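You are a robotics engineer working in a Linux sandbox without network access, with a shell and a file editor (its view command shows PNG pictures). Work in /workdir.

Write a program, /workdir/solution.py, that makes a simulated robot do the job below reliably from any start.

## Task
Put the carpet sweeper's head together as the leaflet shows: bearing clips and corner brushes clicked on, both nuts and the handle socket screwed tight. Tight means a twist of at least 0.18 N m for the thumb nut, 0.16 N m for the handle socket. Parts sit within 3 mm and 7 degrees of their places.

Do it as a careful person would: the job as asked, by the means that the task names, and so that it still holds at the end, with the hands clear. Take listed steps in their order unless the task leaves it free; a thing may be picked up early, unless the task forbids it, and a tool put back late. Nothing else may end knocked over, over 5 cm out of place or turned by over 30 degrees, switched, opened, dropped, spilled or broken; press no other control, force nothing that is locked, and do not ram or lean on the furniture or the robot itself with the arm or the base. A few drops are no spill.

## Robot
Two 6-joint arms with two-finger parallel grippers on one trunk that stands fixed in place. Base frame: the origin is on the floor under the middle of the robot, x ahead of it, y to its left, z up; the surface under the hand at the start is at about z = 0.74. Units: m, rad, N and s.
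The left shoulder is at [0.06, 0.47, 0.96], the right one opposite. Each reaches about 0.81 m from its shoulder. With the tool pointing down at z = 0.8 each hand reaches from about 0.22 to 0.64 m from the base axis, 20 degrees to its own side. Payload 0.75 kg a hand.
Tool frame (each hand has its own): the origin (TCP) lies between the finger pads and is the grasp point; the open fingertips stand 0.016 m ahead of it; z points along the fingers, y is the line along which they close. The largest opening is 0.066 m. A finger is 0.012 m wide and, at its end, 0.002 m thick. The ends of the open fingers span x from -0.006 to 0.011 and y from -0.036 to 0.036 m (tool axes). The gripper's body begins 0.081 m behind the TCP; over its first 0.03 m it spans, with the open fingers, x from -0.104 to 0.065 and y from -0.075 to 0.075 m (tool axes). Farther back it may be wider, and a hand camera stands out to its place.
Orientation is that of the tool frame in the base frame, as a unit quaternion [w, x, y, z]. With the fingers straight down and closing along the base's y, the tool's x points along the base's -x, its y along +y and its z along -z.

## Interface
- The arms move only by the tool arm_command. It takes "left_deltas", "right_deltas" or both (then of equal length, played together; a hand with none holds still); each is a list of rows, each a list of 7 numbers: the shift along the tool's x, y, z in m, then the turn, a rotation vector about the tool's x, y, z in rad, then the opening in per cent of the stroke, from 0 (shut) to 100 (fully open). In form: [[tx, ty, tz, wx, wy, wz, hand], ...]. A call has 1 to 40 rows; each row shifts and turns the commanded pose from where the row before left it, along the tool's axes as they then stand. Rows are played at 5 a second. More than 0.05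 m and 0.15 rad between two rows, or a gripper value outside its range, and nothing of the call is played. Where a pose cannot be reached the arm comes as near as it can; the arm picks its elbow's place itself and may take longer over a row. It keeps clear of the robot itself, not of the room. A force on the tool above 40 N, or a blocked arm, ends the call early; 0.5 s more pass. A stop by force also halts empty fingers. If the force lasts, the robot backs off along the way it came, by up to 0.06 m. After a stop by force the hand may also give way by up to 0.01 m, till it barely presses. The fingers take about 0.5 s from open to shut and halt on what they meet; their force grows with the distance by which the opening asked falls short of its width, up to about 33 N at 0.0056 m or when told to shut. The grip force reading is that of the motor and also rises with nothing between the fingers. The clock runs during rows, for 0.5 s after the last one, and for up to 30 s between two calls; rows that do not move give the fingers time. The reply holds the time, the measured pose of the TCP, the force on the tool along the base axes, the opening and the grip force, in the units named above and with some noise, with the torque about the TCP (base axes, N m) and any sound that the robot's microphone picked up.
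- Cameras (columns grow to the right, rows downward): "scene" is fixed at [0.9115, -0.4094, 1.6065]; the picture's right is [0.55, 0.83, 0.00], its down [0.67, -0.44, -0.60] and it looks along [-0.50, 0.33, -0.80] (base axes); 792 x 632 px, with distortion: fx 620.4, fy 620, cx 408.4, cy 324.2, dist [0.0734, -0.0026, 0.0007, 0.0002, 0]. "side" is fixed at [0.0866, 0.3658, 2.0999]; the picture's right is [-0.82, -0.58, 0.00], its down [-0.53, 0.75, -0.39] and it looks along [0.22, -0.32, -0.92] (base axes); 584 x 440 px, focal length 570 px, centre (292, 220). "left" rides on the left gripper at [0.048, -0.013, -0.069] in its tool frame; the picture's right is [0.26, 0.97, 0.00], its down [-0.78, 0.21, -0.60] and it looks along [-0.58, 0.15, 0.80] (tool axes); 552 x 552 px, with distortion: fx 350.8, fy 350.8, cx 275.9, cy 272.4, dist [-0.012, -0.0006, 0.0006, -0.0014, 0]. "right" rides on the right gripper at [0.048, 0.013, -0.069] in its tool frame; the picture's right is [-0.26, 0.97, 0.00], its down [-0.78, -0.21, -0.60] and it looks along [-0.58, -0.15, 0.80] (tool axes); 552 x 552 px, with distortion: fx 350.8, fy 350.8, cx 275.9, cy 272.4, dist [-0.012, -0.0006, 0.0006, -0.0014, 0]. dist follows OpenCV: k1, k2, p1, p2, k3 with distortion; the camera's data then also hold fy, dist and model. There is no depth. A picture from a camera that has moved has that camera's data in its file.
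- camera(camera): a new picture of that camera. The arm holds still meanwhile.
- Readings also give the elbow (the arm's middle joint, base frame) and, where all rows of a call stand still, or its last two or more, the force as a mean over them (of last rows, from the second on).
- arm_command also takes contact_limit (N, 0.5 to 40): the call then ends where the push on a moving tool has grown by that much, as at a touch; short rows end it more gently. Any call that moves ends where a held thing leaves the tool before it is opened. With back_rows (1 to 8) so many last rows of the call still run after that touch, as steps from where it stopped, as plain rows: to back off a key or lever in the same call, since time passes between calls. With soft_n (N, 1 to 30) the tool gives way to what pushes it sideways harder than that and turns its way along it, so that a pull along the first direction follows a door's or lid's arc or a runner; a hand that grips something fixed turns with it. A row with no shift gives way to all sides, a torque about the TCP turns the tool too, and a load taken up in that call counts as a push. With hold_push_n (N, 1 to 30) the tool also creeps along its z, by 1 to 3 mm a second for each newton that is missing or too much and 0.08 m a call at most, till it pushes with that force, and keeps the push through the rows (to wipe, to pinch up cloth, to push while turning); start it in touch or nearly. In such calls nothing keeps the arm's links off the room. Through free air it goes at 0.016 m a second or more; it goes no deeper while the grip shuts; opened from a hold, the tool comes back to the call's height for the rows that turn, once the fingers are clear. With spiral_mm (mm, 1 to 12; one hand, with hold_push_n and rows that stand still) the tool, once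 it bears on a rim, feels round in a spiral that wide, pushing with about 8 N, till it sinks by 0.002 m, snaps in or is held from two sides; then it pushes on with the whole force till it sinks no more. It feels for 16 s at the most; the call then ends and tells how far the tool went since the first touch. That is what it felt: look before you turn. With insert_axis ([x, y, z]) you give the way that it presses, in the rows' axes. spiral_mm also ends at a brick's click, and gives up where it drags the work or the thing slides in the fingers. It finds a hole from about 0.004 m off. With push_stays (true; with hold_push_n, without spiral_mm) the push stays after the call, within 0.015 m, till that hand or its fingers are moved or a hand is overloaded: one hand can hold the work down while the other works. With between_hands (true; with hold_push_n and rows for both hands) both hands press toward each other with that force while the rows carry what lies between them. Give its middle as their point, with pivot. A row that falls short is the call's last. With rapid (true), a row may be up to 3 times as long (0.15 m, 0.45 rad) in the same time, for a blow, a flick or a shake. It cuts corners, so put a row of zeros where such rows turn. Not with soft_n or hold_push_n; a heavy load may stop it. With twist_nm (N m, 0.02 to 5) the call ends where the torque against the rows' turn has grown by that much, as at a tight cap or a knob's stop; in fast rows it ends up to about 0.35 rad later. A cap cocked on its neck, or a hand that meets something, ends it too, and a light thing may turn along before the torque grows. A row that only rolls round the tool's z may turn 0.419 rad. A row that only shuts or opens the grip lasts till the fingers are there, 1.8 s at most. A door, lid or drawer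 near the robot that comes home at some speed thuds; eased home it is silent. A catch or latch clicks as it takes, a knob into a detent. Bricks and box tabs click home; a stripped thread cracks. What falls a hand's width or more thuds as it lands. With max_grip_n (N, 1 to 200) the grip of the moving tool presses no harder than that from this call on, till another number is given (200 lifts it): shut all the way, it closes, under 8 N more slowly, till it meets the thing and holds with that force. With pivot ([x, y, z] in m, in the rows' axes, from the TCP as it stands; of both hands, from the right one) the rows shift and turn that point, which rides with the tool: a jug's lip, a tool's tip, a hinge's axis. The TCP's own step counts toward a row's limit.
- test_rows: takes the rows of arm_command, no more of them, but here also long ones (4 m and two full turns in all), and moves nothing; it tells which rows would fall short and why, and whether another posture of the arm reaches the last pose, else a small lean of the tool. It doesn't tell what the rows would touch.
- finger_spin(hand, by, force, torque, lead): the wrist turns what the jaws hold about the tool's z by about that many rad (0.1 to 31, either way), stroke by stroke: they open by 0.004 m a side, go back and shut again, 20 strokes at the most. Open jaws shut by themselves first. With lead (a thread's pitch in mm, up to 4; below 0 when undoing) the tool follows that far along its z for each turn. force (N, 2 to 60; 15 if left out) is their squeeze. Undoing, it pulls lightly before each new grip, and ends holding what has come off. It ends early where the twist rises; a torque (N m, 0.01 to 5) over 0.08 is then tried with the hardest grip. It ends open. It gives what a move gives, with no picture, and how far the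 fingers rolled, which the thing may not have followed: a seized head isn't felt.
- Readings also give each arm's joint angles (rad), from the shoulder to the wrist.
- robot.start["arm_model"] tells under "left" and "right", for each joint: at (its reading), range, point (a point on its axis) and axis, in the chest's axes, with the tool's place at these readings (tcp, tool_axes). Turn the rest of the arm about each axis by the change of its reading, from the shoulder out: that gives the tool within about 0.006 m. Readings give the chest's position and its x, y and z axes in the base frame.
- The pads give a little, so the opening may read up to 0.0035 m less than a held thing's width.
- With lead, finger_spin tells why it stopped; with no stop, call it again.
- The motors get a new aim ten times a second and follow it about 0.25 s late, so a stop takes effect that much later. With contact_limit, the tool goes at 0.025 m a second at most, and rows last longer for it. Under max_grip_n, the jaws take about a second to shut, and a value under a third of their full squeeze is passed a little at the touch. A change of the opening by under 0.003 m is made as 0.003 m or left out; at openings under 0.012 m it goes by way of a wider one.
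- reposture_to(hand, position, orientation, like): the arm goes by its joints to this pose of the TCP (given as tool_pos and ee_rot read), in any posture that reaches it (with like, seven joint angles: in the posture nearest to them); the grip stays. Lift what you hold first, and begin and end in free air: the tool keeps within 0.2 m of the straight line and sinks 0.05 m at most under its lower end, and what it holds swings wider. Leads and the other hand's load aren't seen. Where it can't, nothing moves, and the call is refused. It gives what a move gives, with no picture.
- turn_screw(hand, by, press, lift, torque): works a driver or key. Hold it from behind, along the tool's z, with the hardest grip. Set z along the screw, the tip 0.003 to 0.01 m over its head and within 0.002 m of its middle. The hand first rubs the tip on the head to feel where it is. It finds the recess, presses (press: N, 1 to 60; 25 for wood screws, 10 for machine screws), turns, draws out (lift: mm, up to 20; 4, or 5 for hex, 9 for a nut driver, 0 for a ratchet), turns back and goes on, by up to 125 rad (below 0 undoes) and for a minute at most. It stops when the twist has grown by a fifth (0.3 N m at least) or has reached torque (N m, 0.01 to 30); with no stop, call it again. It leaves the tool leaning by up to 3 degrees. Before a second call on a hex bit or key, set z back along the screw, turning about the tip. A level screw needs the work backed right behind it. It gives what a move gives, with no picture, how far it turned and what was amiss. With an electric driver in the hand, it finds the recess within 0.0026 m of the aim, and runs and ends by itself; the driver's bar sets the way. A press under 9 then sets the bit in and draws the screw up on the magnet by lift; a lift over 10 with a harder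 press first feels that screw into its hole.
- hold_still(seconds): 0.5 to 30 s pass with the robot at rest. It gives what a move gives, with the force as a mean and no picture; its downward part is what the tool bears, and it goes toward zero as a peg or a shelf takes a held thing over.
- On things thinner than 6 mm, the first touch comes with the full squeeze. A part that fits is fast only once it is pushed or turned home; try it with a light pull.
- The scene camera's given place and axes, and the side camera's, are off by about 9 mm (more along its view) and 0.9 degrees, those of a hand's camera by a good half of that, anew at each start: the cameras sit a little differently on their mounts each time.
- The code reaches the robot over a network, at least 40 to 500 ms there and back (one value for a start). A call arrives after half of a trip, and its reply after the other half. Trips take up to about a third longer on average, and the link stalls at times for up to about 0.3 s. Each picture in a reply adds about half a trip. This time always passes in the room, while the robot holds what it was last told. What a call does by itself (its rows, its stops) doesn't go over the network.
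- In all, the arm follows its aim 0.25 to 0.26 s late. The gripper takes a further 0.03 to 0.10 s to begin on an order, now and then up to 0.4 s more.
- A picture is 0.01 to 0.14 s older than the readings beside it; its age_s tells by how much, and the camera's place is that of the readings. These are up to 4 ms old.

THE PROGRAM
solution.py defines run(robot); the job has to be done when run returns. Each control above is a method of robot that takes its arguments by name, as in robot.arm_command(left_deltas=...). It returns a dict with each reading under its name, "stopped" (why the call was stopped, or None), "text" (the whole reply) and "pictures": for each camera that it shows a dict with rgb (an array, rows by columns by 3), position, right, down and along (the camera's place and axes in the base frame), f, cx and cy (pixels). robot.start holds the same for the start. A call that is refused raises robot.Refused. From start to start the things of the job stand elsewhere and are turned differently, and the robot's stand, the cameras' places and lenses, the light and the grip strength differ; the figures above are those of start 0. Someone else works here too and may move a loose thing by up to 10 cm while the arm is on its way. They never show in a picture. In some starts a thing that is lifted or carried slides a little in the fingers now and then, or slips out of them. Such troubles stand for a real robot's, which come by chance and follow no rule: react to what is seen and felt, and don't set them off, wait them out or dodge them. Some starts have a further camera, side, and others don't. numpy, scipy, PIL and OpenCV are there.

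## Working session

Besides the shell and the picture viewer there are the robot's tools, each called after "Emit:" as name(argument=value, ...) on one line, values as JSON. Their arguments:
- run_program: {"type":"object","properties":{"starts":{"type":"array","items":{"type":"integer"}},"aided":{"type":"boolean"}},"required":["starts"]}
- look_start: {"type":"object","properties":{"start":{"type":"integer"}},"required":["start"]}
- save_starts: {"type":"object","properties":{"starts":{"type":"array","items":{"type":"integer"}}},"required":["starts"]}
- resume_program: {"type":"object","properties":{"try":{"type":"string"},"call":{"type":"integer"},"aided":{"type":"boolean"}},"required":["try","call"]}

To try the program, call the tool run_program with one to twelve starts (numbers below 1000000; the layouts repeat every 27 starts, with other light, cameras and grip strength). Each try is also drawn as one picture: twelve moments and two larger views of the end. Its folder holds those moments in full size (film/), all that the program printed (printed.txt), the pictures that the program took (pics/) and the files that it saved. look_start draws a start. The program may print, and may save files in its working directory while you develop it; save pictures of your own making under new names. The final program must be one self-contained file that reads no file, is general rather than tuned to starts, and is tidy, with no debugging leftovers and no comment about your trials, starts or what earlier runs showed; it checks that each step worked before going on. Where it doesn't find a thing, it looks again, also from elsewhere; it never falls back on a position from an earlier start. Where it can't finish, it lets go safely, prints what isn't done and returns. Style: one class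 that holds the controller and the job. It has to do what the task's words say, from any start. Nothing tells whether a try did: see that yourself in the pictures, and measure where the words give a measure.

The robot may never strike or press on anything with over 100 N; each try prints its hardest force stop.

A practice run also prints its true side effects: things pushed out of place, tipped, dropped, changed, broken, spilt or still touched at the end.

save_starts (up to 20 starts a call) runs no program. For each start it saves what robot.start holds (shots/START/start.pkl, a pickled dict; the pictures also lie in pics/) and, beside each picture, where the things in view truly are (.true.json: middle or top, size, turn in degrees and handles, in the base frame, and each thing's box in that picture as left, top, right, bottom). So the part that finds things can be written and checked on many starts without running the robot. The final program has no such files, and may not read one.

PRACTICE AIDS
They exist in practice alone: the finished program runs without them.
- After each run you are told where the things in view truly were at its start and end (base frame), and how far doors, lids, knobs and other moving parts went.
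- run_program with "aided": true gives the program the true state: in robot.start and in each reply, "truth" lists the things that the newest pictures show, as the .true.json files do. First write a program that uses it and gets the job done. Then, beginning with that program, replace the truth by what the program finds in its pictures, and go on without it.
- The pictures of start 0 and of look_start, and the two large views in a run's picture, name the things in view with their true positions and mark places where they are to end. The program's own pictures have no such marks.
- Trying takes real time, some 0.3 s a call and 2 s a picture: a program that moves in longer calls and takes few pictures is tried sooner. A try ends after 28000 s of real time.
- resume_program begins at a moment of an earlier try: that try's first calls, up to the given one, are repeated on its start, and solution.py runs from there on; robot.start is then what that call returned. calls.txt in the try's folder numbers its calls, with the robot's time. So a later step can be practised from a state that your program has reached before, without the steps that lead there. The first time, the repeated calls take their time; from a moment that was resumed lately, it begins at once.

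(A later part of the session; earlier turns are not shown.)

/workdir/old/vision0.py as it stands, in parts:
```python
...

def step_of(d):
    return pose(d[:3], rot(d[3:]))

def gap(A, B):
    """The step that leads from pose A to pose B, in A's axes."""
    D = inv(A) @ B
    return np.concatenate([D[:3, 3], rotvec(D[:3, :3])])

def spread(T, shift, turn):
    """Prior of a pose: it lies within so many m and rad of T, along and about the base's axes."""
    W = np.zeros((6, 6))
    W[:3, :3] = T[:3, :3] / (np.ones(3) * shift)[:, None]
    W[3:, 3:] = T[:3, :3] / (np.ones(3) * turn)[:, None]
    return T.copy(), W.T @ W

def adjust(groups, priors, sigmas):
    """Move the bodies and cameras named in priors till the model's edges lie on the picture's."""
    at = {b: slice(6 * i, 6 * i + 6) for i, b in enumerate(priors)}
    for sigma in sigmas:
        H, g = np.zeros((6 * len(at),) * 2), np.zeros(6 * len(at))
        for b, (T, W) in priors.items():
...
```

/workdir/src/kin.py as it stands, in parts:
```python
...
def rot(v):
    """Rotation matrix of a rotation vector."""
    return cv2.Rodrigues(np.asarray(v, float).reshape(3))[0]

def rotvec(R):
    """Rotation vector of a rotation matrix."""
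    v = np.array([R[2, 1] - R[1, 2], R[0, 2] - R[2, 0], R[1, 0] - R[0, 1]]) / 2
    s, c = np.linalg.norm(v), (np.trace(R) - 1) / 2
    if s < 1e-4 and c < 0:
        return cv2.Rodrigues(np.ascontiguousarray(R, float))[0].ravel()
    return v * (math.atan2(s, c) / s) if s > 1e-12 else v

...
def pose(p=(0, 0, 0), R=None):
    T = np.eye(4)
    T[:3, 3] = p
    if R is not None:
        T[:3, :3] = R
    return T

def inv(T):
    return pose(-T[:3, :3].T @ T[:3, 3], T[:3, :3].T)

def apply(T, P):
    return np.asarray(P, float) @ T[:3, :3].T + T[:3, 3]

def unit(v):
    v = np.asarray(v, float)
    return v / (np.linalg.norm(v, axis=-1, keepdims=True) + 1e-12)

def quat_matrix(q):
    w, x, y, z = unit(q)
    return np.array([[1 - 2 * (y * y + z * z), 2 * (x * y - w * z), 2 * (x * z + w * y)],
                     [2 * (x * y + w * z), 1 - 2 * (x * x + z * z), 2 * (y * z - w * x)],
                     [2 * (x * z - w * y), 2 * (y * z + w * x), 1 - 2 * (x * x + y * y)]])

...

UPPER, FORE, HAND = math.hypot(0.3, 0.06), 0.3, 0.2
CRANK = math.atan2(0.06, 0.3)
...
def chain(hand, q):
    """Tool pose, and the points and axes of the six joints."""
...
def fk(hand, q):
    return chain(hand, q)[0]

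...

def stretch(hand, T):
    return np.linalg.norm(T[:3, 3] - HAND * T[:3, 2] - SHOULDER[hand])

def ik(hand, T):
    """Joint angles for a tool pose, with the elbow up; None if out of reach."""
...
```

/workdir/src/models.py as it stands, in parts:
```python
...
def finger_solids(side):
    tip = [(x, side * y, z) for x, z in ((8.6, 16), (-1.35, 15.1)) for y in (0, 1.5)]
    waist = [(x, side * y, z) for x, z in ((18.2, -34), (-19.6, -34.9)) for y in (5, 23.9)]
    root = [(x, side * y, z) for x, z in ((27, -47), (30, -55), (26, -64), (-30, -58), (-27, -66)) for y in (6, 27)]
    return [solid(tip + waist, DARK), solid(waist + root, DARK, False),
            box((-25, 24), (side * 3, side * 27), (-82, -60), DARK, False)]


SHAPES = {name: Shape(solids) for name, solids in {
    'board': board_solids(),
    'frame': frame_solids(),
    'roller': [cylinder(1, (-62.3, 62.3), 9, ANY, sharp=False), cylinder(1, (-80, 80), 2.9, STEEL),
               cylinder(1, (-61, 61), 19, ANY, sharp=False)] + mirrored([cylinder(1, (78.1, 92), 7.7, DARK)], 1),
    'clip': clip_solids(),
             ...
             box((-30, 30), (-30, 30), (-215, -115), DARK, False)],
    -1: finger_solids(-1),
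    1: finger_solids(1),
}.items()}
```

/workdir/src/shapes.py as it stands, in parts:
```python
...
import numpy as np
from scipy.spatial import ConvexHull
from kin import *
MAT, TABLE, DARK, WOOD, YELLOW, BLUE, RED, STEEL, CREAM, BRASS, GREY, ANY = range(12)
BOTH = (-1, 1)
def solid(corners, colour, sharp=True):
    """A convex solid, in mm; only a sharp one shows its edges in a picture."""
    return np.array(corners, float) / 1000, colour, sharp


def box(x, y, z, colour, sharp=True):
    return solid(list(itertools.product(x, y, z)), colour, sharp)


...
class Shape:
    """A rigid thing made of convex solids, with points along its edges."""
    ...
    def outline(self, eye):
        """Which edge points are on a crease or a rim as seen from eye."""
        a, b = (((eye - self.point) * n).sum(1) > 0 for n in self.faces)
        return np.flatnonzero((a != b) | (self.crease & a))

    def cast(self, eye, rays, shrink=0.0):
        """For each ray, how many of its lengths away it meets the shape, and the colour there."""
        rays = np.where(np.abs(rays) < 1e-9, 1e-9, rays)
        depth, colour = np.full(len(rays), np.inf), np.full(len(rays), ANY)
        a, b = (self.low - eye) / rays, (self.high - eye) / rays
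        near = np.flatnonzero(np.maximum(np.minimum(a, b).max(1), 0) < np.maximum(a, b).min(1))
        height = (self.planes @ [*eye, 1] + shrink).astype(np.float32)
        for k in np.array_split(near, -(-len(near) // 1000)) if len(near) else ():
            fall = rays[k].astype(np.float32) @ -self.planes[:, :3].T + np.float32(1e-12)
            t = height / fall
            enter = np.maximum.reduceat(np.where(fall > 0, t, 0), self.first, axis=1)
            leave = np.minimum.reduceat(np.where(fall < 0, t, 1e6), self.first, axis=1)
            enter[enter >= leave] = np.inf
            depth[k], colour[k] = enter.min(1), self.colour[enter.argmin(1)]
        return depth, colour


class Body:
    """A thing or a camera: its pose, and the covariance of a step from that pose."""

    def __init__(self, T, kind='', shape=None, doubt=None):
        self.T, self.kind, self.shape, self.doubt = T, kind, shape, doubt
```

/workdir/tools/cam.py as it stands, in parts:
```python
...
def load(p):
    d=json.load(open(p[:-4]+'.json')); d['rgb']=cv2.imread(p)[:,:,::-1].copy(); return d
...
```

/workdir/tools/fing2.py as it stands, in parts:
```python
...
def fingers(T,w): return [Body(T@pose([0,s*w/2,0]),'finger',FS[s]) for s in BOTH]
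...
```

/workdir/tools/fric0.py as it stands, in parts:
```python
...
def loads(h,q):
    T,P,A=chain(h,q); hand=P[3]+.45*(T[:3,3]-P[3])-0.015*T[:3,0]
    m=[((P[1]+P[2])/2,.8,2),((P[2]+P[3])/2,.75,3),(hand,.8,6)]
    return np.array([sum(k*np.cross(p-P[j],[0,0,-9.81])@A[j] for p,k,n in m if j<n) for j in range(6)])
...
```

```bash
cd /workdir; cp -r src old/src_ctx4
python3 - <<'E'
import re
s=open('src/shapes.py').read()
s=s[:s.index('class Body:')]+'''class Body:
    """A thing, a hand or a camera, posed on its parent; without a parent, on the board."""

    def __init__(self, kind, local, parent=None, shape=None):
        self.kind, self.local, self.parent, self.shape = kind, local, parent, shape

    @property
    def T(self):
        return self.parent.T @ self.local if self.parent else self.local

    def effect(self):
        """The step of the pose, in its own axes, that a change of each of its unknowns makes."""
        return np.eye(6)

    def correct(self, change):
        self.local = self.local @ step_of(change)
'''
open('src/shapes.py','w').write(s)
k=open('src/kin.py').read()
k=k.replace('''UPPER, FORE, HAND =''','''def step_of(d):
    return pose(d[:3], rot(d[3:]))

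def gap(A, B):
    """The step that leads from pose A to pose B, in A's axes."""
    D = inv(A) @ B
    return np.concatenate([D[:3, 3], rotvec(D[:3, :3])])

def carried(T):
    """Turns a small step of a frame into that of a pose T which rides on it."""
    A = np.kron(np.eye(2), T[:3, :3].T)
    A[:3, 3:] = T[:3, :3].T @ np.cross(np.eye(3), T[:3, 3]).T
    return A

def spread(shift, turn, T=np.eye(4)):
    """Covariance of a step from T by so many m and rad, along and about the outer axes."""
    root = np.kron(np.eye(2), T[:3, :3].T) * np.concatenate([np.ones(3) * shift, np.ones(3) * turn])
    return root @ root.T

UPPER, FORE, HAND =''')
k=k.replace('''def stretch(''','''def loads(hand, q):
    """Torque of the arm's own weight about each joint, in N m."""
    T, P, A = chain(hand, q)
    hand_at = P[3] + 0.45 * (T[:3, 3] - P[3]) - 0.015 * T[:3, 0]
    weights = ((P[1] + P[2]) / 2, 7.85, 2), ((P[2] + P[3]) / 2, 7.36, 3), (hand_at, 7.85, 6)
    return sum(w * (np.arange(6) < n) * ((p[0] - P[:, 0]) * A[:, 1] - (p[1] - P[:, 1]) * A[:, 0]) for p, w, n in weights)

def stretch(''')
open('src/kin.py','w').write(k)
E
cat > src/belief.py <<'E'
from shapes import *


class Arm(Body):
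    """A tool frame. It truly lies off its reading by joint offsets, by sag and by a small rest."""

    REST = spread(0.0006, 0.003)
    DOUBT = block_diag(np.diag([0.03] * 6 + [0.003, 0.005, 0.015, 0.015]) ** 2, REST)

    def __init__(self, hand, base, q):
        super().__init__(hand, None, base)
        self.q, self.error = q, np.zeros(16)
        self.correct(0)

    def bent(self, q):
        """The true joint angles at the readings q."""
        return q + self.error[:6] + np.pad(self.error[6:10] * loads(self.kind, q)[1:5], 1)

    def correct(self, change):
        self.error += change
        self.local = fk(self.kind, self.bent(self.q)) @ step_of(self.error[10:])

    def effect(self):
        J = np.kron(np.eye(2), self.local[:3, :3].T) @ jacobian(self.kind, self.bent(self.q))
        return np.hstack([J, (J * loads(self.kind, self.q))[:, 1:5], np.eye(6)])

    def angles(self, T):
        """The readings at which the tool truly stands at T; None if there are none."""
        q = ik(self.kind, inv(self.parent.T) @ T @ inv(step_of(self.error[10:])))
        return None if q is None else 2 * q - self.bent(q - self.error[:6]) - self.error[:6]


class Belief:
    """A Kalman filter over the unknowns of all bodies."""

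    def __init__(self):
        self.at, self.P = {}, np.zeros((0, 0))

    def reset(self, body, doubt):
        """Takes the body's pose on its parent as known only so well, whatever was known before."""
        if body not in self.at:
            self.at[body] = slice(len(self.P), len(self.P) + len(doubt))
            self.P = np.pad(self.P, (0, len(doubt)))
        k = self.at[body]
        self.P[k] = self.P[:, k] = 0
        self.P[k, k] = doubt
        return body

    def loosen(self, body, doubt):
        self.P[self.at[body], self.at[body]] += doubt

    def jacobian(self, body, seen_from=None):
        """How the body's pose, as seen from another body, depends on the unknowns."""
        J = carried(body.local) @ self.jacobian(body.parent) if body.parent else np.zeros((6, len(self.P)))
        if body in self.at:
            J[:, self.at[body]] += body.effect()
        return J - carried(inv(seen_from.T) @ body.T) @ self.jacobian(seen_from) if seen_from else J

    def doubt(self, body, seen_from=None):
        J = self.jacobian(body, seen_from)
        return J @ self.P @ J.T

    def attach(self, body, parent):
        """From now on the body rides on this parent."""
        J, k = self.jacobian(body, parent), self.at[body]
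        self.P[k] = J @ self.P
        self.P[:, k] = self.P @ J.T
        body.local, body.parent = inv(parent.T) @ body.T if parent else body.T, parent

    def move(self, arm, q):
        """The arm stands at new readings; the farther it went, the less of its small rest still holds."""
        kept = math.exp(-np.linalg.norm(q - arm.q) / 0.5)
        k = slice(self.at[arm].stop - 6, self.at[arm].stop)
        self.P[k] *= kept
        self.P[:, k] *= kept
        self.P[k, k] += (1 - kept ** 2) * arm.REST
        arm.q = q
        arm.error[10:] *= kept
        arm.correct(0)

    def update(self, J, before, step, after):
        """A fit has moved the pose with the Jacobian J by step, and its doubt from before to after."""
        gain = self.P @ J.T @ np.linalg.inv(before)
        change = gain @ step
        self.P -= gain @ (before - after) @ gain.T
        self.P = (self.P + self.P.T) / 2
        for body, k in self.at.items():
            body.correct(change[k])

    def measure(self, J, step, noise):
        """The pose with the Jacobian J was measured to lie a step away."""
        before = J @ self.P @ J.T + noise
        self.update(J, before, step, before * 0)
E
sed -i 's/^from scipy.spatial import ConvexHull/from scipy.linalg import block_diag\nfrom scipy.spatial import ConvexHull/' src/shapes.py
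cat > src/vision.py <<'E'
import numpy as np
import cv2
from shapes import *

# For each colour: the logarithms of red over green, of blue over green and of the brightness; then their spreads.
PALETTE = np.array([
    [-0.13, -0.15, 4.55, 0.025, 0.025, 0.30], [0.09, -0.25, 4.95, 0.025, 0.06, 0.30],
    [0.04, -0.07, 3.85, 0.04, 0.05, 0.45], [0.26, -0.47, 4.30, 0.05, 0.11, 0.40],
    [0.28, -1.50, 4.85, 0.05, 0.32, 0.30], [-0.42, 0.26, 4.20, 0.18, 0.11, 0.35],
    [1.00, -0.27, 4.35, 0.27, 0.09, 0.36], [0.04, -0.18, 4.75, 0.05, 0.11, 0.46],
    [0.08, -0.21, 4.70, 0.04, 0.12, 0.45], [0.30, -1.05, 4.55, 0.07, 0.28, 0.50],
    [0.02, -0.09, 4.55, 0.03, 0.05, 0.35], [0.10, -0.25, 4.40, 0.25, 0.35, 0.60]], np.float32)


def sample(image, uv):
    flat = uv.reshape(-1, uv.shape[-2], 2).astype(np.float32)
    found = cv2.remap(image, flat, None, cv2.INTER_LINEAR, borderMode=cv2.BORDER_REPLICATE)
    return found.reshape(uv.shape[:-1] + image.shape[2:])


def likeness(hue, colour):
    """Log likelihood of picture values under a colour."""
    centre, width = PALETTE[colour, :3], PALETTE[colour, 3:]
    return -3 * np.log1p((((hue - centre) / width) ** 2).sum(-1) / 3) - np.log(width).sum(-1)


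class View:
    """A picture, and the body of the camera that took it."""

    def __init__(self, picture, lens):
        self.lens = lens
        self.told = pose(picture['position'], rot(rotvec(np.array([picture[k] for k in ('right', 'down', 'along')]).T)))
        self.f = np.array([picture['f'], picture.get('fy', picture['f'])])
        self.c = np.array([picture['cx'], picture['cy']])
        self.dist = np.array(picture.get('dist', [0] * 5), float)
        self.rgb = np.asarray(picture['rgb'])
        self.size = np.array(self.rgb.shape[1::-1])
        self.tone = cv2.GaussianBlur(self.rgb.astype(np.float32), (0, 0), 0.7) + 8
        red, green, blue = cv2.split(self.tone)
        self.hue = np.log(cv2.merge([red / green, blue / green, (red + green + blue) / 3]))
        off, cast = self.hue[::6, ::6].reshape(-1, 3) - PALETTE[MAT, :3], np.zeros(3)
        for width in (0.08, 0.06, 0.04, 0.04):
            w = np.exp(-0.5 * (((off - cast) / [width, width, 0.3]) ** 2).sum(1))
            cast = w @ off / (w.sum() + 30)
        self.hue -= cast.astype(np.float32)

    @property
    def T(self):
        return self.lens.T

    def pixels(self, X):
        """Pixels of points given in the camera's axes."""
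        p = X[..., :2] / np.maximum(X[..., 2:], 1e-3)
        x, y = p[..., 0], p[..., 1]
        r2 = np.minimum(x * x + y * y, 4)
        k1, k2, p1, p2 = self.dist[:4]
        bend = np.stack([2 * p1 * x * y + p2 * (r2 + 2 * x * x), p1 * (r2 + 2 * y * y) + 2 * p2 * x * y], -1)
        return (p * (1 + k1 * r2 + k2 * r2 * r2)[..., None] + bend * (r2 < 4)[..., None]) * self.f + self.c

    def project(self, P):
        return self.pixels(apply(inv(self.T), P))

    def rays(self, uv):
        """Directions through pixels, in the board's axes."""
        X = np.ones((len(uv), 3))
        X[:, :2] = (uv - self.c) / self.f
        for _ in range(2):
            X[:, :2] += (uv - self.pixels(X)) / self.f
        return X @ self.T[:3, :3].T

    def grid(self, step):
        return np.mgrid[step // 2:self.size[1]:step, step // 2:self.size[0]:step][::-1].reshape(2, -1).T.astype(float)

    def shows(self, uv):
        return np.all((uv > 3) & (uv < self.size - 4), axis=-1)

    def cast(self, bodies, rays, shrink=0.0):
        """Depth and colour of what each ray meets first."""
        depth, colour, eye = np.full(len(rays), np.inf), np.full(len(rays), ANY), self.T[:3, 3]
        for body in bodies:
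            T = body.T
            d, c = body.shape.cast((eye - T[:3, 3]) @ T[:3, :3], rays @ T[:3, :3], shrink)
            nearer = d < depth
            depth[nearer], colour[nearer] = d[nearer], c[nearer]
        return depth, colour

    def fit(self, body, others, doubt):
        """Lays a body's edges on the picture's: the step there, the doubt left and the share of edges found."""
        edges = Edges(self, body.shape, body.T, others)
        if edges.count < 12:
            return np.zeros(6), doubt, None
        swing = np.sqrt(np.percentile(((edges.slope @ doubt) * edges.slope).sum(1), 85))
        reach, firm, step = int(np.clip(2.5 * swing + 2, 3, 26)), np.linalg.inv(doubt), np.zeros(6)
        starts = np.random.default_rng(0).multivariate_normal(step, doubt, 2 * reach - 5) * (np.arange(2 * reach - 5) > 0)[:, None]
        for reach in (reach, 3):
            if step.any():
                edges = Edges(self, body.shape, body.T @ step_of(step), others)
                if edges.count < 12:
                    return np.zeros(6), doubt, None
            edges.search(reach)
            change, left, support = edges.settle(starts, step, firm, max(reach / 5, 1.2))
            step, starts = gap(body.T, body.T @ step_of(step) @ step_of(change)), np.zeros((1, 6))
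        return step, left, support


class Edges:
    """The edge points of a shape that a view should show, and the picture's edges near each."""

    def __init__(self, view, shape, T, others, most=450):
        M = inv(view.T) @ T
        k = shape.outline(inv(M)[:3, 3])
        X = apply(M, shape.point[k])
        uv = view.pixels(X)
        along = (view.pixels(X + 0.1 * shape.tangent[k] @ M[:3, :3].T) - uv) * 10
        share = np.minimum(np.linalg.norm(along, axis=1) / 2.5, 1) * (X[:, 2] > 0.015) * view.shows(uv)
        i = np.flatnonzero(np.arange(len(k)) * 0.618034 % 1 < share * min(1, 2 * most / (share.sum() + 1)))
        scene = [Body('', T, shape=shape), *others]
        i = i[view.cast(scene, X[i] @ view.T[:3, :3].T, 1.5e-4)[0] > 1 - 6e-4 / X[i, 2]]
        self.view, self.scene, self.count = view, scene, len(i)
        X, self.uv, self.along = X[i], uv[i], unit(along[i])
        self.normal = self.along[:, ::-1] * [1, -1]
        g = self.normal * view.f / X[:, 2:]
        g = np.column_stack([g, -(g * X[:, :2]).sum(1) / X[:, 2]]) @ M[:3, :3]
        self.slope = np.hstack([g, np.cross(shape.point[k[i]], g)])

    def search(self, reach):
        """Finds the best edges of the picture within so many pixels of each point."""
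        steps = np.arange(-reach - 2, reach + 3)
        line = self.uv[:, None] + steps[:, None] * self.normal[:, None]
        tones = [sample(self.view.tone, line + s * self.along[:, None]) for s in (-1.5, 0, 1.5)]
        tone = sum(tones) / 3
        rise = np.linalg.norm(tone[:, 2:] - tone[:, :-2], axis=2)
        before, here, after = rise[:, :-2], rise[:, 1:-1], rise[:, 2:]
        cross = np.linalg.norm(tones[2] - tones[0], axis=2)[:, 2:-2]
        strength = np.maximum((here - 0.7 * cross) / (tone[:, 2:-2].mean(2) + 14) - 0.03, 0)
        strength *= (here >= before) * (here > after) * self.view.shows(line[:, 2:-2]) / (strength + 0.15)
        strength *= self._sense(sample(self.view.hue, line))
        offset = steps[2:-2] + 0.5 * (after - before) / np.maximum(2 * here - before - after, 1e-6)
        best = np.argsort(-strength, axis=1)[:, :2 + reach // 3]
        self.strength = np.take_along_axis(strength, best, 1)
        self.offset = np.clip(np.take_along_axis(offset, best, 1), -reach - 1, reach + 1)

    def _sense(self, hue):
        """How well the change of colour along each line suits the two sides of the edge."""
        rays = self.view.rays(np.vstack([self.uv + s * self.normal for s in (-1.5, 1.5)]))
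        a, b = self.view.cast(self.scene, rays)[1].reshape(2, -1)
        change = PALETTE[b, :3] - PALETTE[a, :3]
        weight = change / (PALETTE[a, 3:] ** 2 + PALETTE[b, 3:] ** 2)
        full = (weight * change).sum(1)[:, None]
        share = ((hue[:, 4:] - hue[:, :-4]) * weight[:, None]).sum(2) / (full + 1e-6)
        return np.where((full > 5) & (np.maximum(a, b) < ANY)[:, None], np.clip(0.2 + 2 * share, 0.05, 1), 1)

    def settle(self, starts, behind, firm, blur):
        """Slides the shape from each start to the nearest edges, and gives the best outcome."""
        for sigma in np.geomspace(blur, 0.9, 7):
            miss = (starts @ self.slope.T)[..., None] - self.offset
            w = self.strength * np.exp(-0.5 * (miss / sigma) ** 2)
            total = w.sum(2)
            scale = 1 / (total + 0.12) / (4 * sigma ** 2)
            H = firm + (self.slope.T * (total * scale)[:, None]) @ self.slope
            pull = ((w * miss).sum(2) * scale) @ self.slope + (starts + behind) @ firm
            starts = starts - np.linalg.solve(H, pull[..., None])[..., 0]
        best = np.argmax(np.log(total + 0.12).sum(1) / 4 - (((starts + behind) @ firm) * (starts + behind)).sum(1) / 2)
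        self.found = total[best] / (total[best] + 0.12)
        return starts[best], np.linalg.inv(H[best]), self.found.mean()
E
cat > tools/draw.py <<'E'
from vision import *
def overlay(view,bodies,others=None,s=2,crop=None,gamma=0.65):
    im=cv2.resize(((view.rgb[:,:,::-1]/255.)**gamma*255).astype(np.uint8),None,fx=s,fy=s,interpolation=cv2.INTER_CUBIC)
    for b in bodies:
        e=Edges(view,b.shape,b.T,[o for o in (bodies if others is None else others) if o is not b],most=1500)
        if not e.count: continue
        e.search(3); e.settle(np.zeros((1,6)),np.zeros(6),np.eye(6)*1e16,1)
        for (u,v),k in zip(e.uv,e.found): cv2.circle(im,(int((u+.5)*s*16-8),int((v+.5)*s*16-8)),12,(0,255,0) if k>.4 else (255,0,255),-1,cv2.LINE_AA,4)
    if crop is not None: im=im[max(0,int(crop[1]*s)):int(crop[3]*s),max(0,int(crop[0]*s)):int(crop[2]*s)]
    return im
def mosaic(ims,ncol,out,labels=None):
    H=max(i.shape[0] for i in ims); W=max(i.shape[1] for i in ims)
    n=-(-len(ims)//ncol); M=np.zeros((n*H,ncol*W,3),np.uint8)
    for k,i in enumerate(ims):
        i=i.copy()
        if labels: cv2.putText(i,str(labels[k]),(5,18),0,0.55,(0,255,255),2)
        M[k//ncol*H:k//ncol*H+i.shape[0],k%ncol*W:k%ncol*W+i.shape[1]]=i
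    cv2.imwrite(out,M)
E
```

```text
(no output)
```

```bash
cd /workdir; ls -la src; wc -l src/*.py; tail -5 src/vision.py; cd src; python3 -c "
import belief, vision, models
from kin import *
T=pose([.1,.2,.3],rot([.3,.2,.5])); d=np.array([1,2,3,4,5,6])*1e-5
print(gap(T,step_of(d)@T), carried(T)@d)
"
```

```text
total 56
drwxr-xr-x  3 agent agent 4096 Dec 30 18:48 .
drwxr-xr-x 10 agent agent 4096 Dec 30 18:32 ..
drwxr-xr-x  2 agent agent 4096 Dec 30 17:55 __pycache__
-rw-r--r--  1 agent agent 3737 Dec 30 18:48 belief.py
-rw-r--r--  1 agent agent 3924 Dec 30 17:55 dev.py
-rw-r--r--  1 agent agent 4474 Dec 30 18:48 kin.py
-rw-r--r--  1 agent agent 5069 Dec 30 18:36 models.py
-rw-r--r--  1 agent agent 5318 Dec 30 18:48 shapes.py
-rw-r--r--  1 agent agent 8753 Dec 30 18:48 vision.py
   93 src/belief.py
   71 src/dev.py
  121 src/kin.py
   90 src/models.py
  111 src/shapes.py
  165 src/vision.py
  651 total
            pull = ((w * miss).sum(2) * scale) @ self.slope + (starts + behind) @ firm
            starts = starts - np.linalg.solve(H, pull[..., None])[..., 0]
        best = np.argmax(np.log(total + 0.12).sum(1) / 4 - (((starts + behind) @ firm) * (starts + behind)).sum(1) / 2)
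        self.found = total[best] / (total[best] + 0.12)
        return starts[best], np.linalg.inv(H[best]), self.found.mean()
[1.43538193e-05 1.68592010e-05 3.10439981e-05 5.23859156e-05
 4.39587352e-05 5.49849566e-05] [1.43535627e-05 1.68593524e-05 3.10441214e-05 5.23859156e-05
 4.39587352e-05 5.49849566e-05]
```

```bash
cd /workdir; cat > src/sight.py <<'E'
from scipy.spatial.transform import Rotation
from belief import *
from vision import *
from models import *

HANDS = ('right', 'left')
LENS = {hand: pose([0.0478, s * 0.0128, -0.0692], rot(rotvec(np.array(
    [[-s * 0.2557, 0.9667, 0], [-0.776, -s * 0.205, -0.5966], [-0.5766, -s * 0.1535, 0.8025]]).T)))
    for hand, s in zip(HANDS, (1, -1))}


class Sight:
    def __init__(self, robot):
        self.robot, self.reply, self.belief = robot, robot.start, Belief()
        self.rng = np.random.default_rng(0)
        reset = self.belief.reset
        self.board = Body('board', np.eye(4), shape=SHAPES['board'])
        place = pose([-0.56, 0.025, -0.748])
        vague = spread([0.07, 0.07, 0.006], [0.003, 0.003, 0.05])
        self.base = reset(Body('base', place), carried(place) @ vague @ carried(place).T)
        self.table = Body('table', np.eye(4), shape=SHAPES['table'])
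        self.platform = Body('platform', np.eye(4), self.base, SHAPES['platform'])
        self.frame = reset(Body('frame', np.eye(4), shape=SHAPES['frame']), spread([7e-4, 7e-4, 2e-4], [0.001, 0.001, 0.005]))
        self.arm, self.lens, self.palm, self.fingers, self.parts = {}, {}, {}, {}, []
        for hand in HANDS:
            arm = self.arm[hand] = reset(Arm(hand, self.base, ik(hand, self.measured(hand))), Arm.DOUBT)
            self.lens[hand] = reset(Body('lens', LENS[hand], arm), spread([0.0035, 0.0035, 0.006], 0.006))
            self.palm[hand] = Body('palm', np.eye(4), arm, SHAPES['palm'])
            self.fingers[hand] = [Body('finger', np.eye(4), arm, SHAPES[side]) for side in BOTH]
        self.take(robot.start)

    def measured(self, hand):
        return pose(self.reply[hand + '_tool_pos'], quat_matrix(self.reply[hand + '_ee_rot']))

    def take(self, reply):
        """Takes in the readings of a reply."""
        self.reply = reply
        for hand in HANDS:
            self.belief.move(self.arm[hand], ik(hand, self.measured(hand)))
            for finger, side in zip(self.fingers[hand], BOTH):
                finger.local = pose([0, side * reply[hand + '_width'] / 2, 0])
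        return reply

    def bodies(self):
        hands = [body for hand in HANDS for body in (*self.fingers[hand], self.palm[hand])]
        return [self.board, self.frame, *self.parts, *hands, self.table, self.platform]

    def picture(self, hand):
        view = View(self.robot.camera(camera=hand)['pictures'][hand], self.lens[hand])
        self.belief.move(self.arm[hand], ik(hand, view.told @ inv(LENS[hand])))
        return view

    def align(self, view, body, least=0.3):
        """Corrects the belief by the body's edges, if enough of them are found; gives their share."""
        J = self.belief.jacobian(body, view.lens)
        before = J @ self.belief.P @ J.T + spread(1.5e-4, 0.001)
        step, after, support = view.fit(body, [b for b in self.bodies() if b is not body], before)
        if support is not None and support > least:
            self.belief.update(J, before, step, after)
        return support

    def find_lens(self, view, hand):
        """Finds how the camera sits on its mount from the outline of the fingers."""
        shifts = np.mgrid[-12:12.1:1.5, -12:12.1:1.5, -18:18.1:3].reshape(3, -1).T / 1000
        grey, score = cv2.GaussianBlur(view.hue[..., 2], (0, 0), 1.5), 0
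        for finger in self.fingers[hand]:
            edges = Edges(view, finger.shape, finger.T, self.fingers[hand], most=60)
            out = edges.normal * np.diff((edges.sides() != DARK) * 1.0, axis=0).T
            uv = view.pixels(edges.X - shifts[:, None])
            score += np.clip(sample(grey, uv + 4 * out) - sample(grey, uv - 4 * out), -0.2, 0.4).sum(1)
        J = self.belief.jacobian(view.lens, self.arm[hand])[:3]
        self.belief.measure(J, shifts[score.argmax()], np.diag([0.002, 0.002, 0.003]) ** 2)
        return all((self.align(view, finger) or 0) > 0.4 for finger in self.fingers[hand])

    def find_board(self, view, hand):
        """Finds the board by the colours of its mat and of the frame, wherever it may lie."""
        uv = view.grid(14)
        uv = uv[np.isinf(view.cast(self.fingers[hand], view.rays(uv))[0])]
        like = np.exp(likeness(sample(view.hue, uv)[:, None], np.arange(12)))
        shares = np.full((3, 12), 0.02)
        shares[0, [TABLE, DARK, MAT]], shares[1, MAT], shares[2, [DARK, MAT]] = (0.6, 0.2, 0.003), 0.8, (0.7, 0.1)
        worth = np.log(like @ shares.T / like.sum(1, keepdims=True) + 0.01)
        J = self.belief.jacobian(self.board, view.lens)
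        doubt = J @ self.belief.P @ J.T
        centre, width, rays, eye = np.zeros(6), 2 * doubt, view.rays(uv), view.T[:3, 3]
        for count in (1500, 600) + (300,) * 8:
            steps = self.rng.multivariate_normal(centre, width, count)
            R = Rotation.from_rotvec(steps[:, 3:]).as_matrix()
            d, e = rays @ R, (eye - steps[:, None, :3]) @ R
            mat, top = (np.abs(e[..., :2] + d[..., :2] * (z - e[..., 2:]) / np.minimum(d[..., 2:], -0.01) - [x, 0])
                        for x, z in ((-0.06, 0), (0, 0.025)))
            area = np.where((top < (0.098, 0.107)).all(2), 2, (mat < (0.18, 0.44)).all(2))
            score = worth[np.arange(len(uv)), area].sum(1) / 6 - ((steps @ np.linalg.inv(doubt)) * steps).sum(1) / 2
            best = steps[np.argsort(-score)[:40]]
            centre, width = best.mean(0), 1.3 * np.cov(best.T) + 0.1 * width
        self.belief.measure(J, centre, spread(0.006, 0.02))
        return min(self.align(view, self.board) or 0, self.align(view, self.frame) or 0) > 0.35
E
python3 - <<'E'
s=open('/workdir/src/vision.py').read()
s=s.replace('''        X, self.uv, self.along = X[i], uv[i], unit(along[i])
''','''        X = self.X = X[i]
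        self.uv, self.along = uv[i], unit(along[i])
''')
s=s.replace('''    def _sense(self, hue):
        """How well the change of colour along each line suits the two sides of the edge."""
        rays = self.view.rays(np.vstack([self.uv + s * self.normal for s in (-1.5, 1.5)]))
        a, b = self.view.cast(self.scene, rays)[1].reshape(2, -1)
''','''    def sides(self):
        """The colours that should lie behind and ahead of each point."""
        rays = self.view.rays(np.vstack([self.uv + s * self.normal for s in (-1.5, 1.5)]))
        return self.view.cast(self.scene, rays)[1].reshape(2, -1)

    def _sense(self, hue):
        """How well the change of colour along each line suits the two sides of the edge."""
        a, b = self.sides()
''')
open('/workdir/src/vision.py','w').write(s)
s=open('/workdir/src/models.py').read()
s=s.replace("""    -1: finger_solids(-1),
    1: finger_solids(1),
}.items()}""","""    -1: finger_solids(-1),
    1: finger_solids(1),
}.items()}
SHAPES['table'] = Shape([box((-280, 450), (-665, 665), (-40, -8), TABLE, False)], 0.1)
SHAPES['platform'] = Shape([box((-150, 185), (-650, 650), (765, 835), DARK, False)], 0.1)""")
open('/workdir/src/models.py','w').write(s)
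E
cat > tools/t_board.py <<'E'
import sys,pickle,time; sys.path[:0]=['/workdir/tools','/workdir/src']
from sight import *
from draw import *
np.set_printoptions(precision=3,suppress=True,linewidth=170)
def off(s):
    s%=27
    return (.05*(s in(2,4,7,13,17,19,21,24))-.05*(s in(3,9,25)), .05*(s in(1,3,4,7,9,10,15,21,22))-.05*(s in(6,8,11)))
class R:
    def __init__(s,st): s.start=st
    def camera(s,camera): return s.start
ims=[];lab=[]
for s in range(29):
    j=Sight(R(pickle.load(open(f'shots/{s}/start.pkl','rb')))); t=time.time(); line=f'{s:2d}'
    for h in HANDS:
        v=j.picture(h); a=j.find_lens(v,h); b=j.find_board(v,h); sup=[j.align(v,x,9) for x in (j.board,j.frame,*j.fingers[h])]
        line+=f' | {a:d} {b:d} {np.array([x or 0 for x in sup]).round(2)}'
        if not(a and b): ims.append(overlay(v,[j.board,j.frame,*j.fingers[h]],j.bodies(),s=1)); lab.append(f'{s} {h}')
    print(line,((inv(j.base.T)[:2,3]-[.56,-.025]-off(s))*1e3).round(0),round(time.time()-t,1))
if ims: mosaic(ims[:9],3,'v/a.png',lab)
E
OMP_NUM_THREADS=1 python3 tools/t_board.py
```

```text
 0 | 1 1 [0.66 0.73 0.82 0.59] | 1 1 [0.63 0.71 0.64 0.53] [2. 6.] 1.9
 1 | 1 1 [0.68 0.75 0.71 0.51] | 1 1 [0.59 0.68 0.74 0.5 ] [-6.  7.] 1.8
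 2 | 1 1 [0.68 0.76 0.79 0.73] | 1 1 [0.54 0.66 0.73 0.63] [ 1. -8.] 1.9
 3 | 1 1 [0.65 0.68 0.73 0.69] | 0 1 [0.6  0.69 0.76 0.36] [-4. -3.] 1.9
 4 | 1 1 [0.62 0.72 0.68 0.78] | 1 1 [0.62 0.69 0.81 0.64] [ 2. -4.] 1.9
 5 | 1 1 [0.64 0.65 0.79 0.58] | 1 1 [0.49 0.73 0.65 0.65] [-0. -3.] 1.7
 6 | 1 1 [0.65 0.68 0.76 0.64] | 1 1 [0.55 0.69 0.78 0.63] [-5. -5.] 1.7
 7 | 1 1 [0.67 0.7  0.7  0.73] | 1 1 [0.64 0.72 0.71 0.61] [5. 2.] 1.7
 8 | 1 1 [0.65 0.68 0.75 0.45] | 1 1 [0.6  0.62 0.59 0.59] [3. 6.] 1.7
 9 | 1 1 [0.67 0.73 0.77 0.52] | 1 1 [0.66 0.67 0.72 0.53] [5. 3.] 1.6
10 | 1 1 [0.68 0.66 0.79 0.65] | 1 1 [0.68 0.7  0.77 0.74] [-7.  6.] 1.7
11 | 1 1 [0.66 0.72 0.8  0.57] | 1 1 [0.67 0.7  0.78 0.45] [1. 6.] 1.7
12 | 1 1 [0.64 0.69 0.64 0.73] | 1 1 [0.65 0.73 0.71 0.61] [ 4. -3.] 1.7
13 | 1 1 [0.66 0.63 0.79 0.7 ] | 1 1 [0.53 0.7  0.73 0.65] [ 1. -7.] 1.7
14 | 1 1 [0.67 0.68 0.75 0.69] | 1 1 [0.64 0.67 0.73 0.67] [1. 7.] 1.7
15 | 1 1 [0.72 0.66 0.75 0.68] | 1 1 [0.5  0.65 0.75 0.54] [ 1. -5.] 1.7
16 | 1 1 [0.63 0.66 0.7  0.7 ] | 1 1 [0.48 0.61 0.72 0.61] [-4.  8.] 1.7
17 | 1 1 [0.65 0.65 0.8  0.65] | 1 1 [0.52 0.72 0.79 0.61] [-5. -2.] 1.7
18 | 1 1 [0.66 0.68 0.82 0.57] | 1 1 [0.6  0.71 0.77 0.47] [-2. -1.] 1.7
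19 | 1 1 [0.66 0.71 0.8  0.64] | 1 1 [0.6  0.7  0.72 0.75] [0. 0.] 1.7
20 | 1 1 [0.68 0.73 0.7  0.68] | 1 1 [0.54 0.68 0.77 0.57] [-5. 10.] 1.8
21 | 1 1 [0.63 0.68 0.76 0.69] | 1 1 [0.53 0.64 0.78 0.62] [-4. -2.] 1.6
22 | 1 1 [0.68 0.62 0.82 0.69] | 1 1 [0.54 0.7  0.77 0.6 ] [-4. -6.] 1.7
23 | 1 1 [0.64 0.68 0.74 0.66] | 1 1 [0.6  0.72 0.77 0.45] [-4.  8.] 1.7
24 | 1 1 [0.62 0.65 0.73 0.59] | 1 1 [0.58 0.7  0.81 0.6 ] [3. 2.] 1.6
25 | 1 0 [0.55 0.   0.8  0.68] | 1 1 [0.6  0.7  0.77 0.44] [ 2. -0.] 1.7
26 | 1 1 [0.65 0.65 0.69 0.67] | 1 1 [0.67 0.71 0.67 0.66] [0. 6.] 1.7
27 | 1 1 [0.67 0.68 0.81 0.63] | 1 1 [0.6  0.7  0.8  0.56] [0. 4.] 1.7
28 | 1 1 [0.68 0.68 0.73 0.71] | 1 1 [0.59 0.74 0.77 0.48] [-5.  5.] 1.8
```

```bash
cd /workdir; cat > tools/replay.py <<'E'
import sys,pickle,time; sys.path[:0]=['/workdir/tools','/workdir/src']
from sight import *
from draw import *
np.set_printoptions(precision=3,suppress=True,linewidth=170)
class R:
    def __init__(s,st): s.start=st; s.next=st
    def camera(s,camera): return s.next
def begin(start,cls=Sight):
    j=cls(R(pickle.load(open(f'shots/{start}/start.pkl','rb'))))
    for h in HANDS:
        v=j.picture(h); j.find_lens(v,h); j.find_board(v,h)
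    return j
E
cat > tools/t_palm.py <<'E'
from replay import *
L=pickle.load(open('runs/010_start3/log.pkl','rb')); j=begin(3); ims=[];lab=[]
for i,e in enumerate(L):
    if e['kind']!='pic': continue
    print(i,e['c'],e['tag'],e['r']['left_width'],e['r']['right_width'])
    if e['c'] not in HANDS: continue
    j.take(e['r']); j.robot.next={'pictures':{e['c']:e['pic']}}; v=j.picture(e['c'])
    print([j.align(v,b) for b in (j.board,j.frame,*j.fingers['left'],*j.fingers['right'])])
    o='left' if e['c']=='right' else 'right'
    if v.shows(v.project(j.arm[o].T[:3,3])):
        im=overlay(v,j.fingers[o],j.bodies(),s=1,gamma=.5)
        for u in v.project(apply(j.arm[o].T,SHAPES['palm'].skin)): cv2.circle(im,(int(u[0]),int(u[1])),1,(0,255,255),-1)
        ims.append(im); lab.append(i)
mosaic(ims[:6],3,'v/a.png',lab)
E
OMP_NUM_THREADS=1 python3 tools/t_palm.py
```

```text
2 right finger 0.0659 0.0659
[np.float64(0.6475691170748739), None, None, None, np.float64(0.8089971005574844), np.float64(0.5444523321102982)]
4 right finger 0.0659 0.0499
[np.float64(0.6414727529211652), None, None, None, np.float64(0.8203316368309421), np.float64(0.6607785894313923)]
6 right finger 0.0659 0.033
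[np.float64(0.6235924214476549), None, None, None, np.float64(0.8108148732257304), np.float64(0.7299102935493195)]
8 right finger 0.0659 0.017
[np.float64(0.577523671488986), None, None, None, np.float64(0.7957852934604799), np.float64(0.7355149632464949)]
10 right finger 0.0659 0.0
[np.float64(0.5824392070974261), None, None, None, np.float64(0.5757239630388106), np.float64(0.05355052976005032)]
12 right finger 0.0659 0.0659
[np.float64(0.6431317937484166), None, None, None, np.float64(0.8199712097408641), np.float64(0.49252460953210697)]
15 left finger 0.0659 0.0659
[np.float64(0.6105071986069415), None, np.float64(0.45779161187138323), np.float64(0.7404183736272427), None, None]
17 left finger 0.0499 0.0659
[np.float64(0.6583910803154968), None, np.float64(0.49677308164336015), np.float64(0.7653795099241355), None, None]
19 left finger 0.033 0.0659
[np.float64(0.7118428111772018), None, np.float64(0.49348894007199273), np.float64(0.769421460189877), None, None]
21 left finger 0.017 0.0659
[np.float64(0.7415590356475532), None, np.float64(0.2731398547884791), np.float64(0.7209718647126223), None, None]
23 left finger 0.0 0.0659
[np.float64(0.504236293982436), None, np.float64(0.017042338938631458), np.float64(0.7492176944207012), None, None]
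25 left finger 0.0656 0.0659
[np.float64(0.6193852098989), None, np.float64(0.4724227436055431), np.float64(0.7805090628401778), None, None]
28 left gripper 0.0656 0.0659
[np.float64(0.11533033394407642), None, np.float64(0.5774665169415377), np.float64(0.7650968559891849), np.float64(0.7551291036909956), np.float64(0.7071217334289932)]
30 left gripper 0.0656 0.0659
[np.float64(0.518453767440719), None, np.float64(0.5929124063852744), np.float64(0.8380641425600532), np.float64(0.7921037152919552), np.float64(0.7828124968706534)]
32 left gripper 0.0656 0.0659
[np.float64(0.5247521722947533), None, np.float64(0.6116108407298344), np.float64(0.8357221933785496), np.float64(0.7346431590443385), np.float64(0.6482540135424236)]
34 left gripper 0.0656 0.0659
[np.float64(0.5382936684329113), None, np.float64(0.5788010955775775), np.float64(0.8405429067999087), np.float64(0.7474812859431573), np.float64(0.7925571530300989)]
36 left gripper 0.0656 0.0659
[np.float64(0.5268998375326948), None, np.float64(0.5909868653359805), np.float64(0.8374866979967681), np.float64(0.6287067273520873), np.float64(0.7059443360075236)]
38 left gripper 0.0656 0.0659
[np.float64(0.5090759990092657), None, np.float64(0.5891263117627189), np.float64(0.840650314748463), np.float64(0.8044439407605893), np.float64(0.8290450938565371)]
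40 left gripper 0.0656 0.0659
[np.float64(0.51630026784498), None, np.float64(0.5845898631653628), np.float64(0.8356696384860388), np.float64(0.610174561588821), np.float64(0.771947584034736)]
42 left gripper 0.0656 0.0659
[np.float64(0.5154969047928857), None, np.float64(0.6694292606883735), np.float64(0.8366826011603254), np.float64(0.7997325269891281), np.float64(0.7363207124964136)]
```

View /workdir/v/a.png

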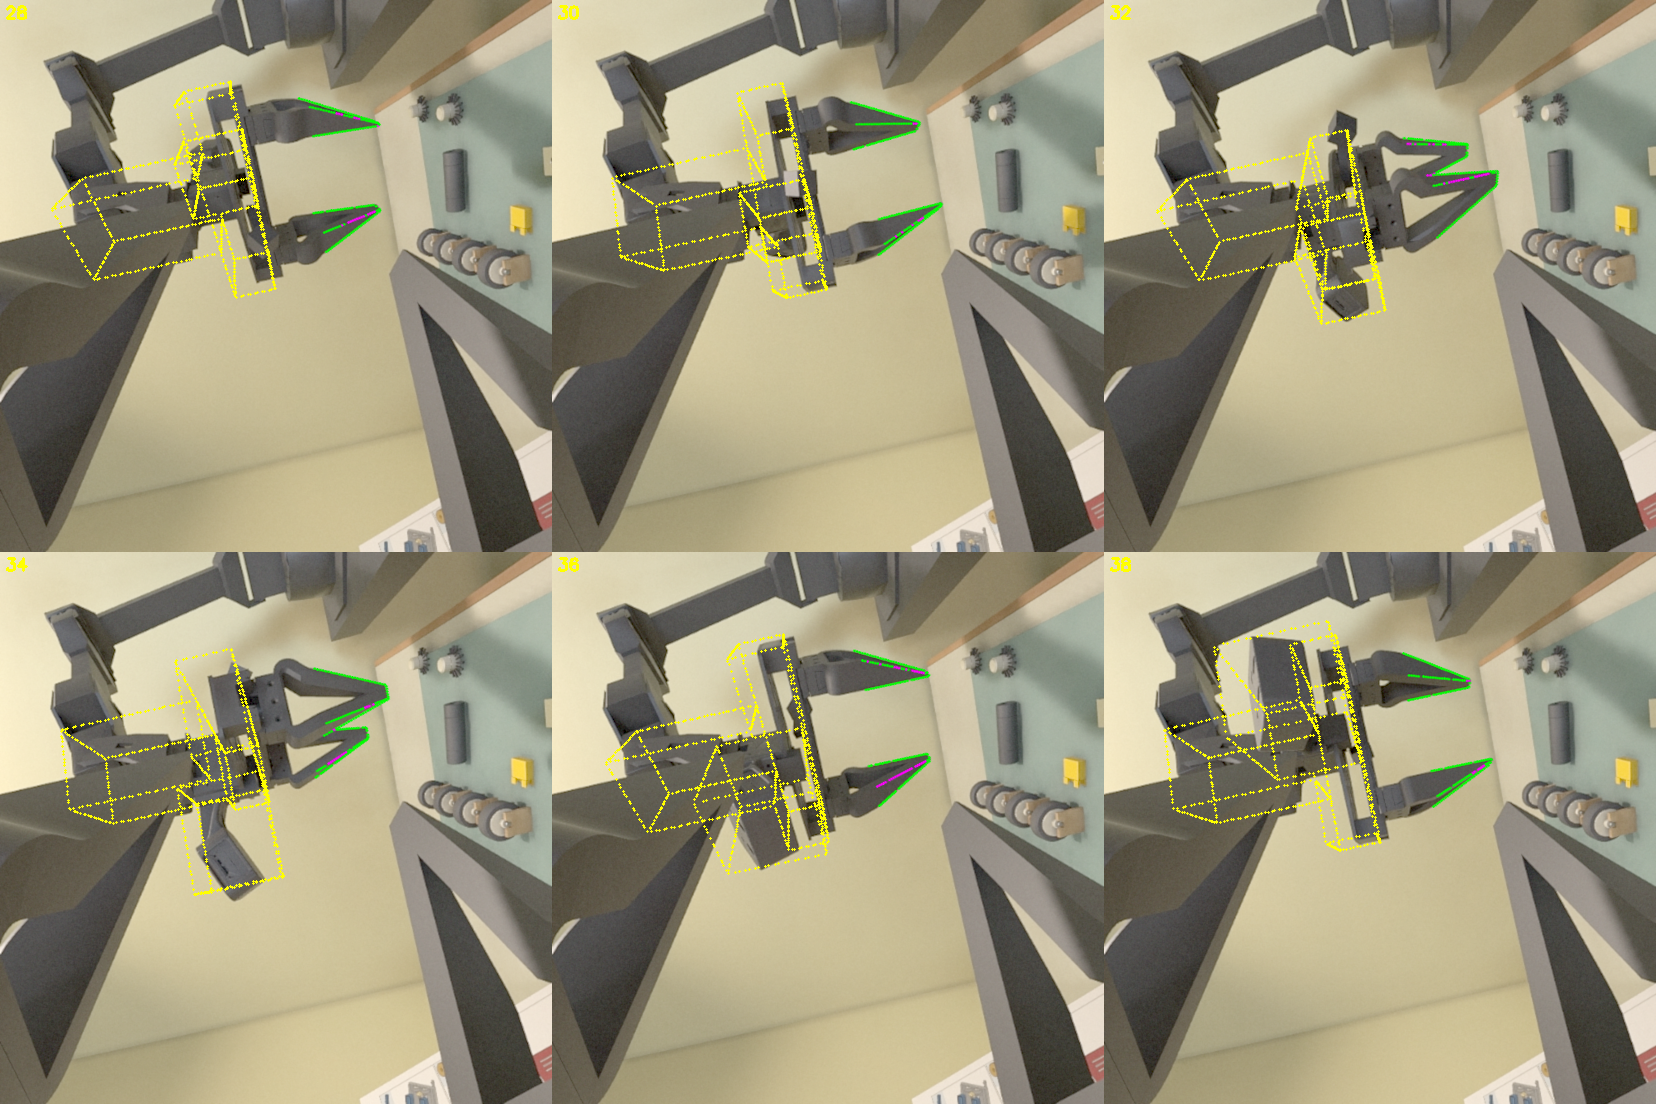

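```bash
cd /workdir; python3 - <<'E'
s=open('src/models.py').read()
a=s.index("    'palm':"); b=s.index("    -1: finger")
s=s[:a]+"""    'palm': [box((-27, 27), (-75, 75), (-112, -81), DARK, False), box((36, 68), (-28, 28), (-100, -62), DARK, False),
             solid([(x, y, z) for x, z in ((-27, -112), (-90, -85), (-111, -125), (-70, -148), (-27, -135)) for y in (-25, 25)], DARK, False),
             box((-30, 30), (-33, 33), (-225, -112), DARK, False)],
"""+s[b:]
open('src/models.py','w').write(s)
s=open('src/shapes.py').read()
s=s.replace("enter[enter >= leave] = np.inf","enter[(enter >= leave) | (enter <= 0)] = np.inf")
open('src/shapes.py','w').write(s)
import pickle
L=pickle.load(open('runs/010_start3/log.pkl','rb'))
print(L[3]['r']['text'])
E
grep -n "for g in\|g=" runs/010_start3/*.py 2>/dev/null | head; ls runs/010_start3; head -c 1500 runs/010_start3/calls.txt
```

```text
time: 5.1
left_tool_pos: [0.3413, 0.0957, 1.0256]
left_ee_rot: [-0.003, 0.0, 1.0, 0.004]
left_force: [-2.4, 2.3, -2.1]
left_mean force: [-1.72, 2.36, -1.69]
left_moment: [-0.17, -0.11, -0.01]
left_width: 0.0659
left_gripper_force: 0.1
left_joint angles: [0.927, 0.396, 0.0, 1.134, 0.0, 1.623, 0.925]
left_elbow: [0.1629, 0.333, 1.2139]
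right_tool_pos: [0.4202, -0.4172, 0.9229]
right_ee_rot: [0.002, -0.002, 1.0, 0.006]
right_force: [1.3, 1.6, 2.4]
right_mean force: [1.38, 0.81, 3.02]
right_moment: [-0.04, 0.15, 0.0]
right_width: 0.0499
right_gripper_force: 0.2
right_joint angles: [0.138, 0.11, 0.0, 1.906, 0.014, 1.122, 0.129]
right_elbow: [0.1509, -0.4569, 1.2519]
right joints allow a turn about the tool's z of: [2.793, -3.142]
chest position: [-0.0003, 0.0002, 0.9599]
chest axes: [[1.0, 0.0, 0.0], [0.0, 1.0, 0.0], [0.0, 0.0, 1.0]]
5:    d=Dev(robot); rng=np.random.default_rng(1)
9:        for g in(100,75,50,25,0,100):
calls.txt
film
film.png
log.pkl
p
pics
printed.txt
solution.py
1 2.6 s arm_command
2 3.8 s arm_command
3 3.9 s camera
4 5.1 s arm_command
5 5.2 s camera
6 6.6 s arm_command
7 6.7 s camera
8 8.1 s arm_command
9 8.2 s camera
10 9.6 s arm_command
11 9.7 s camera
12 11.3 s arm_command
13 11.3 s camera
14 14.2 s arm_command
15 15.4 s arm_command
16 15.4 s camera
17 16.9 s arm_command
18 16.9 s camera
19 18.4 s arm_command
20 18.4 s camera
21 19.9 s arm_command
22 19.9 s camera
23 21.4 s arm_command
24 21.4 s camera
25 23.1 s arm_command
26 23.1 s camera
27 27.2 s arm_command
28 31.0 s arm_command
29 31.1 s camera
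30 33.1 s arm_command
31 33.1 s camera
32 35.2 s arm_command
33 35.2 s camera
34 37.3 s arm_command
35 37.4 s camera
36 39.4 s arm_command
37 39.5 s camera
38 41.5 s arm_command
39 41.5 s camera
40 43.6 s arm_command
41 43.6 s camera
42 45.7 s arm_command
43 45.7 s camera
44 49.4 s arm_command
45 49.5 s test_rows
46 49.5 s test_rows
47 49.6 s test_rows
48 49.7 s test_rows
49 49.7 s test_rows
50 49.8 s test_rows
51 49.9 s test_rows
52 50.0 s test_rows
53 50.0 s test_rows
54 50.1 s test_rows
55 50.2 s test_rows
56 50.2 s test_rows
57 50.3 s test_rows
58 50.4 s test_rows
59 50.5 s test_rows
60 50.5 s test_rows
61 50.6 s test_rows
62 50.7 s test_rows
63 50.8 s test_rows
64 50.8 s test_rows
65 50.9 s test_rows
66 51.0 s test_rows
67 51.0 s test_rows
68 51.1 s test_rows
69 51.2 s test_rows
70 51.2 s test_rows
71 51.3 s test_rows
72 51.4 s test_rows
73 51.5 s test_rows
74 51.5 s test_rows
75 51.6 s test_rows
76 51.7 s test_rows
77 51.7 s te
```

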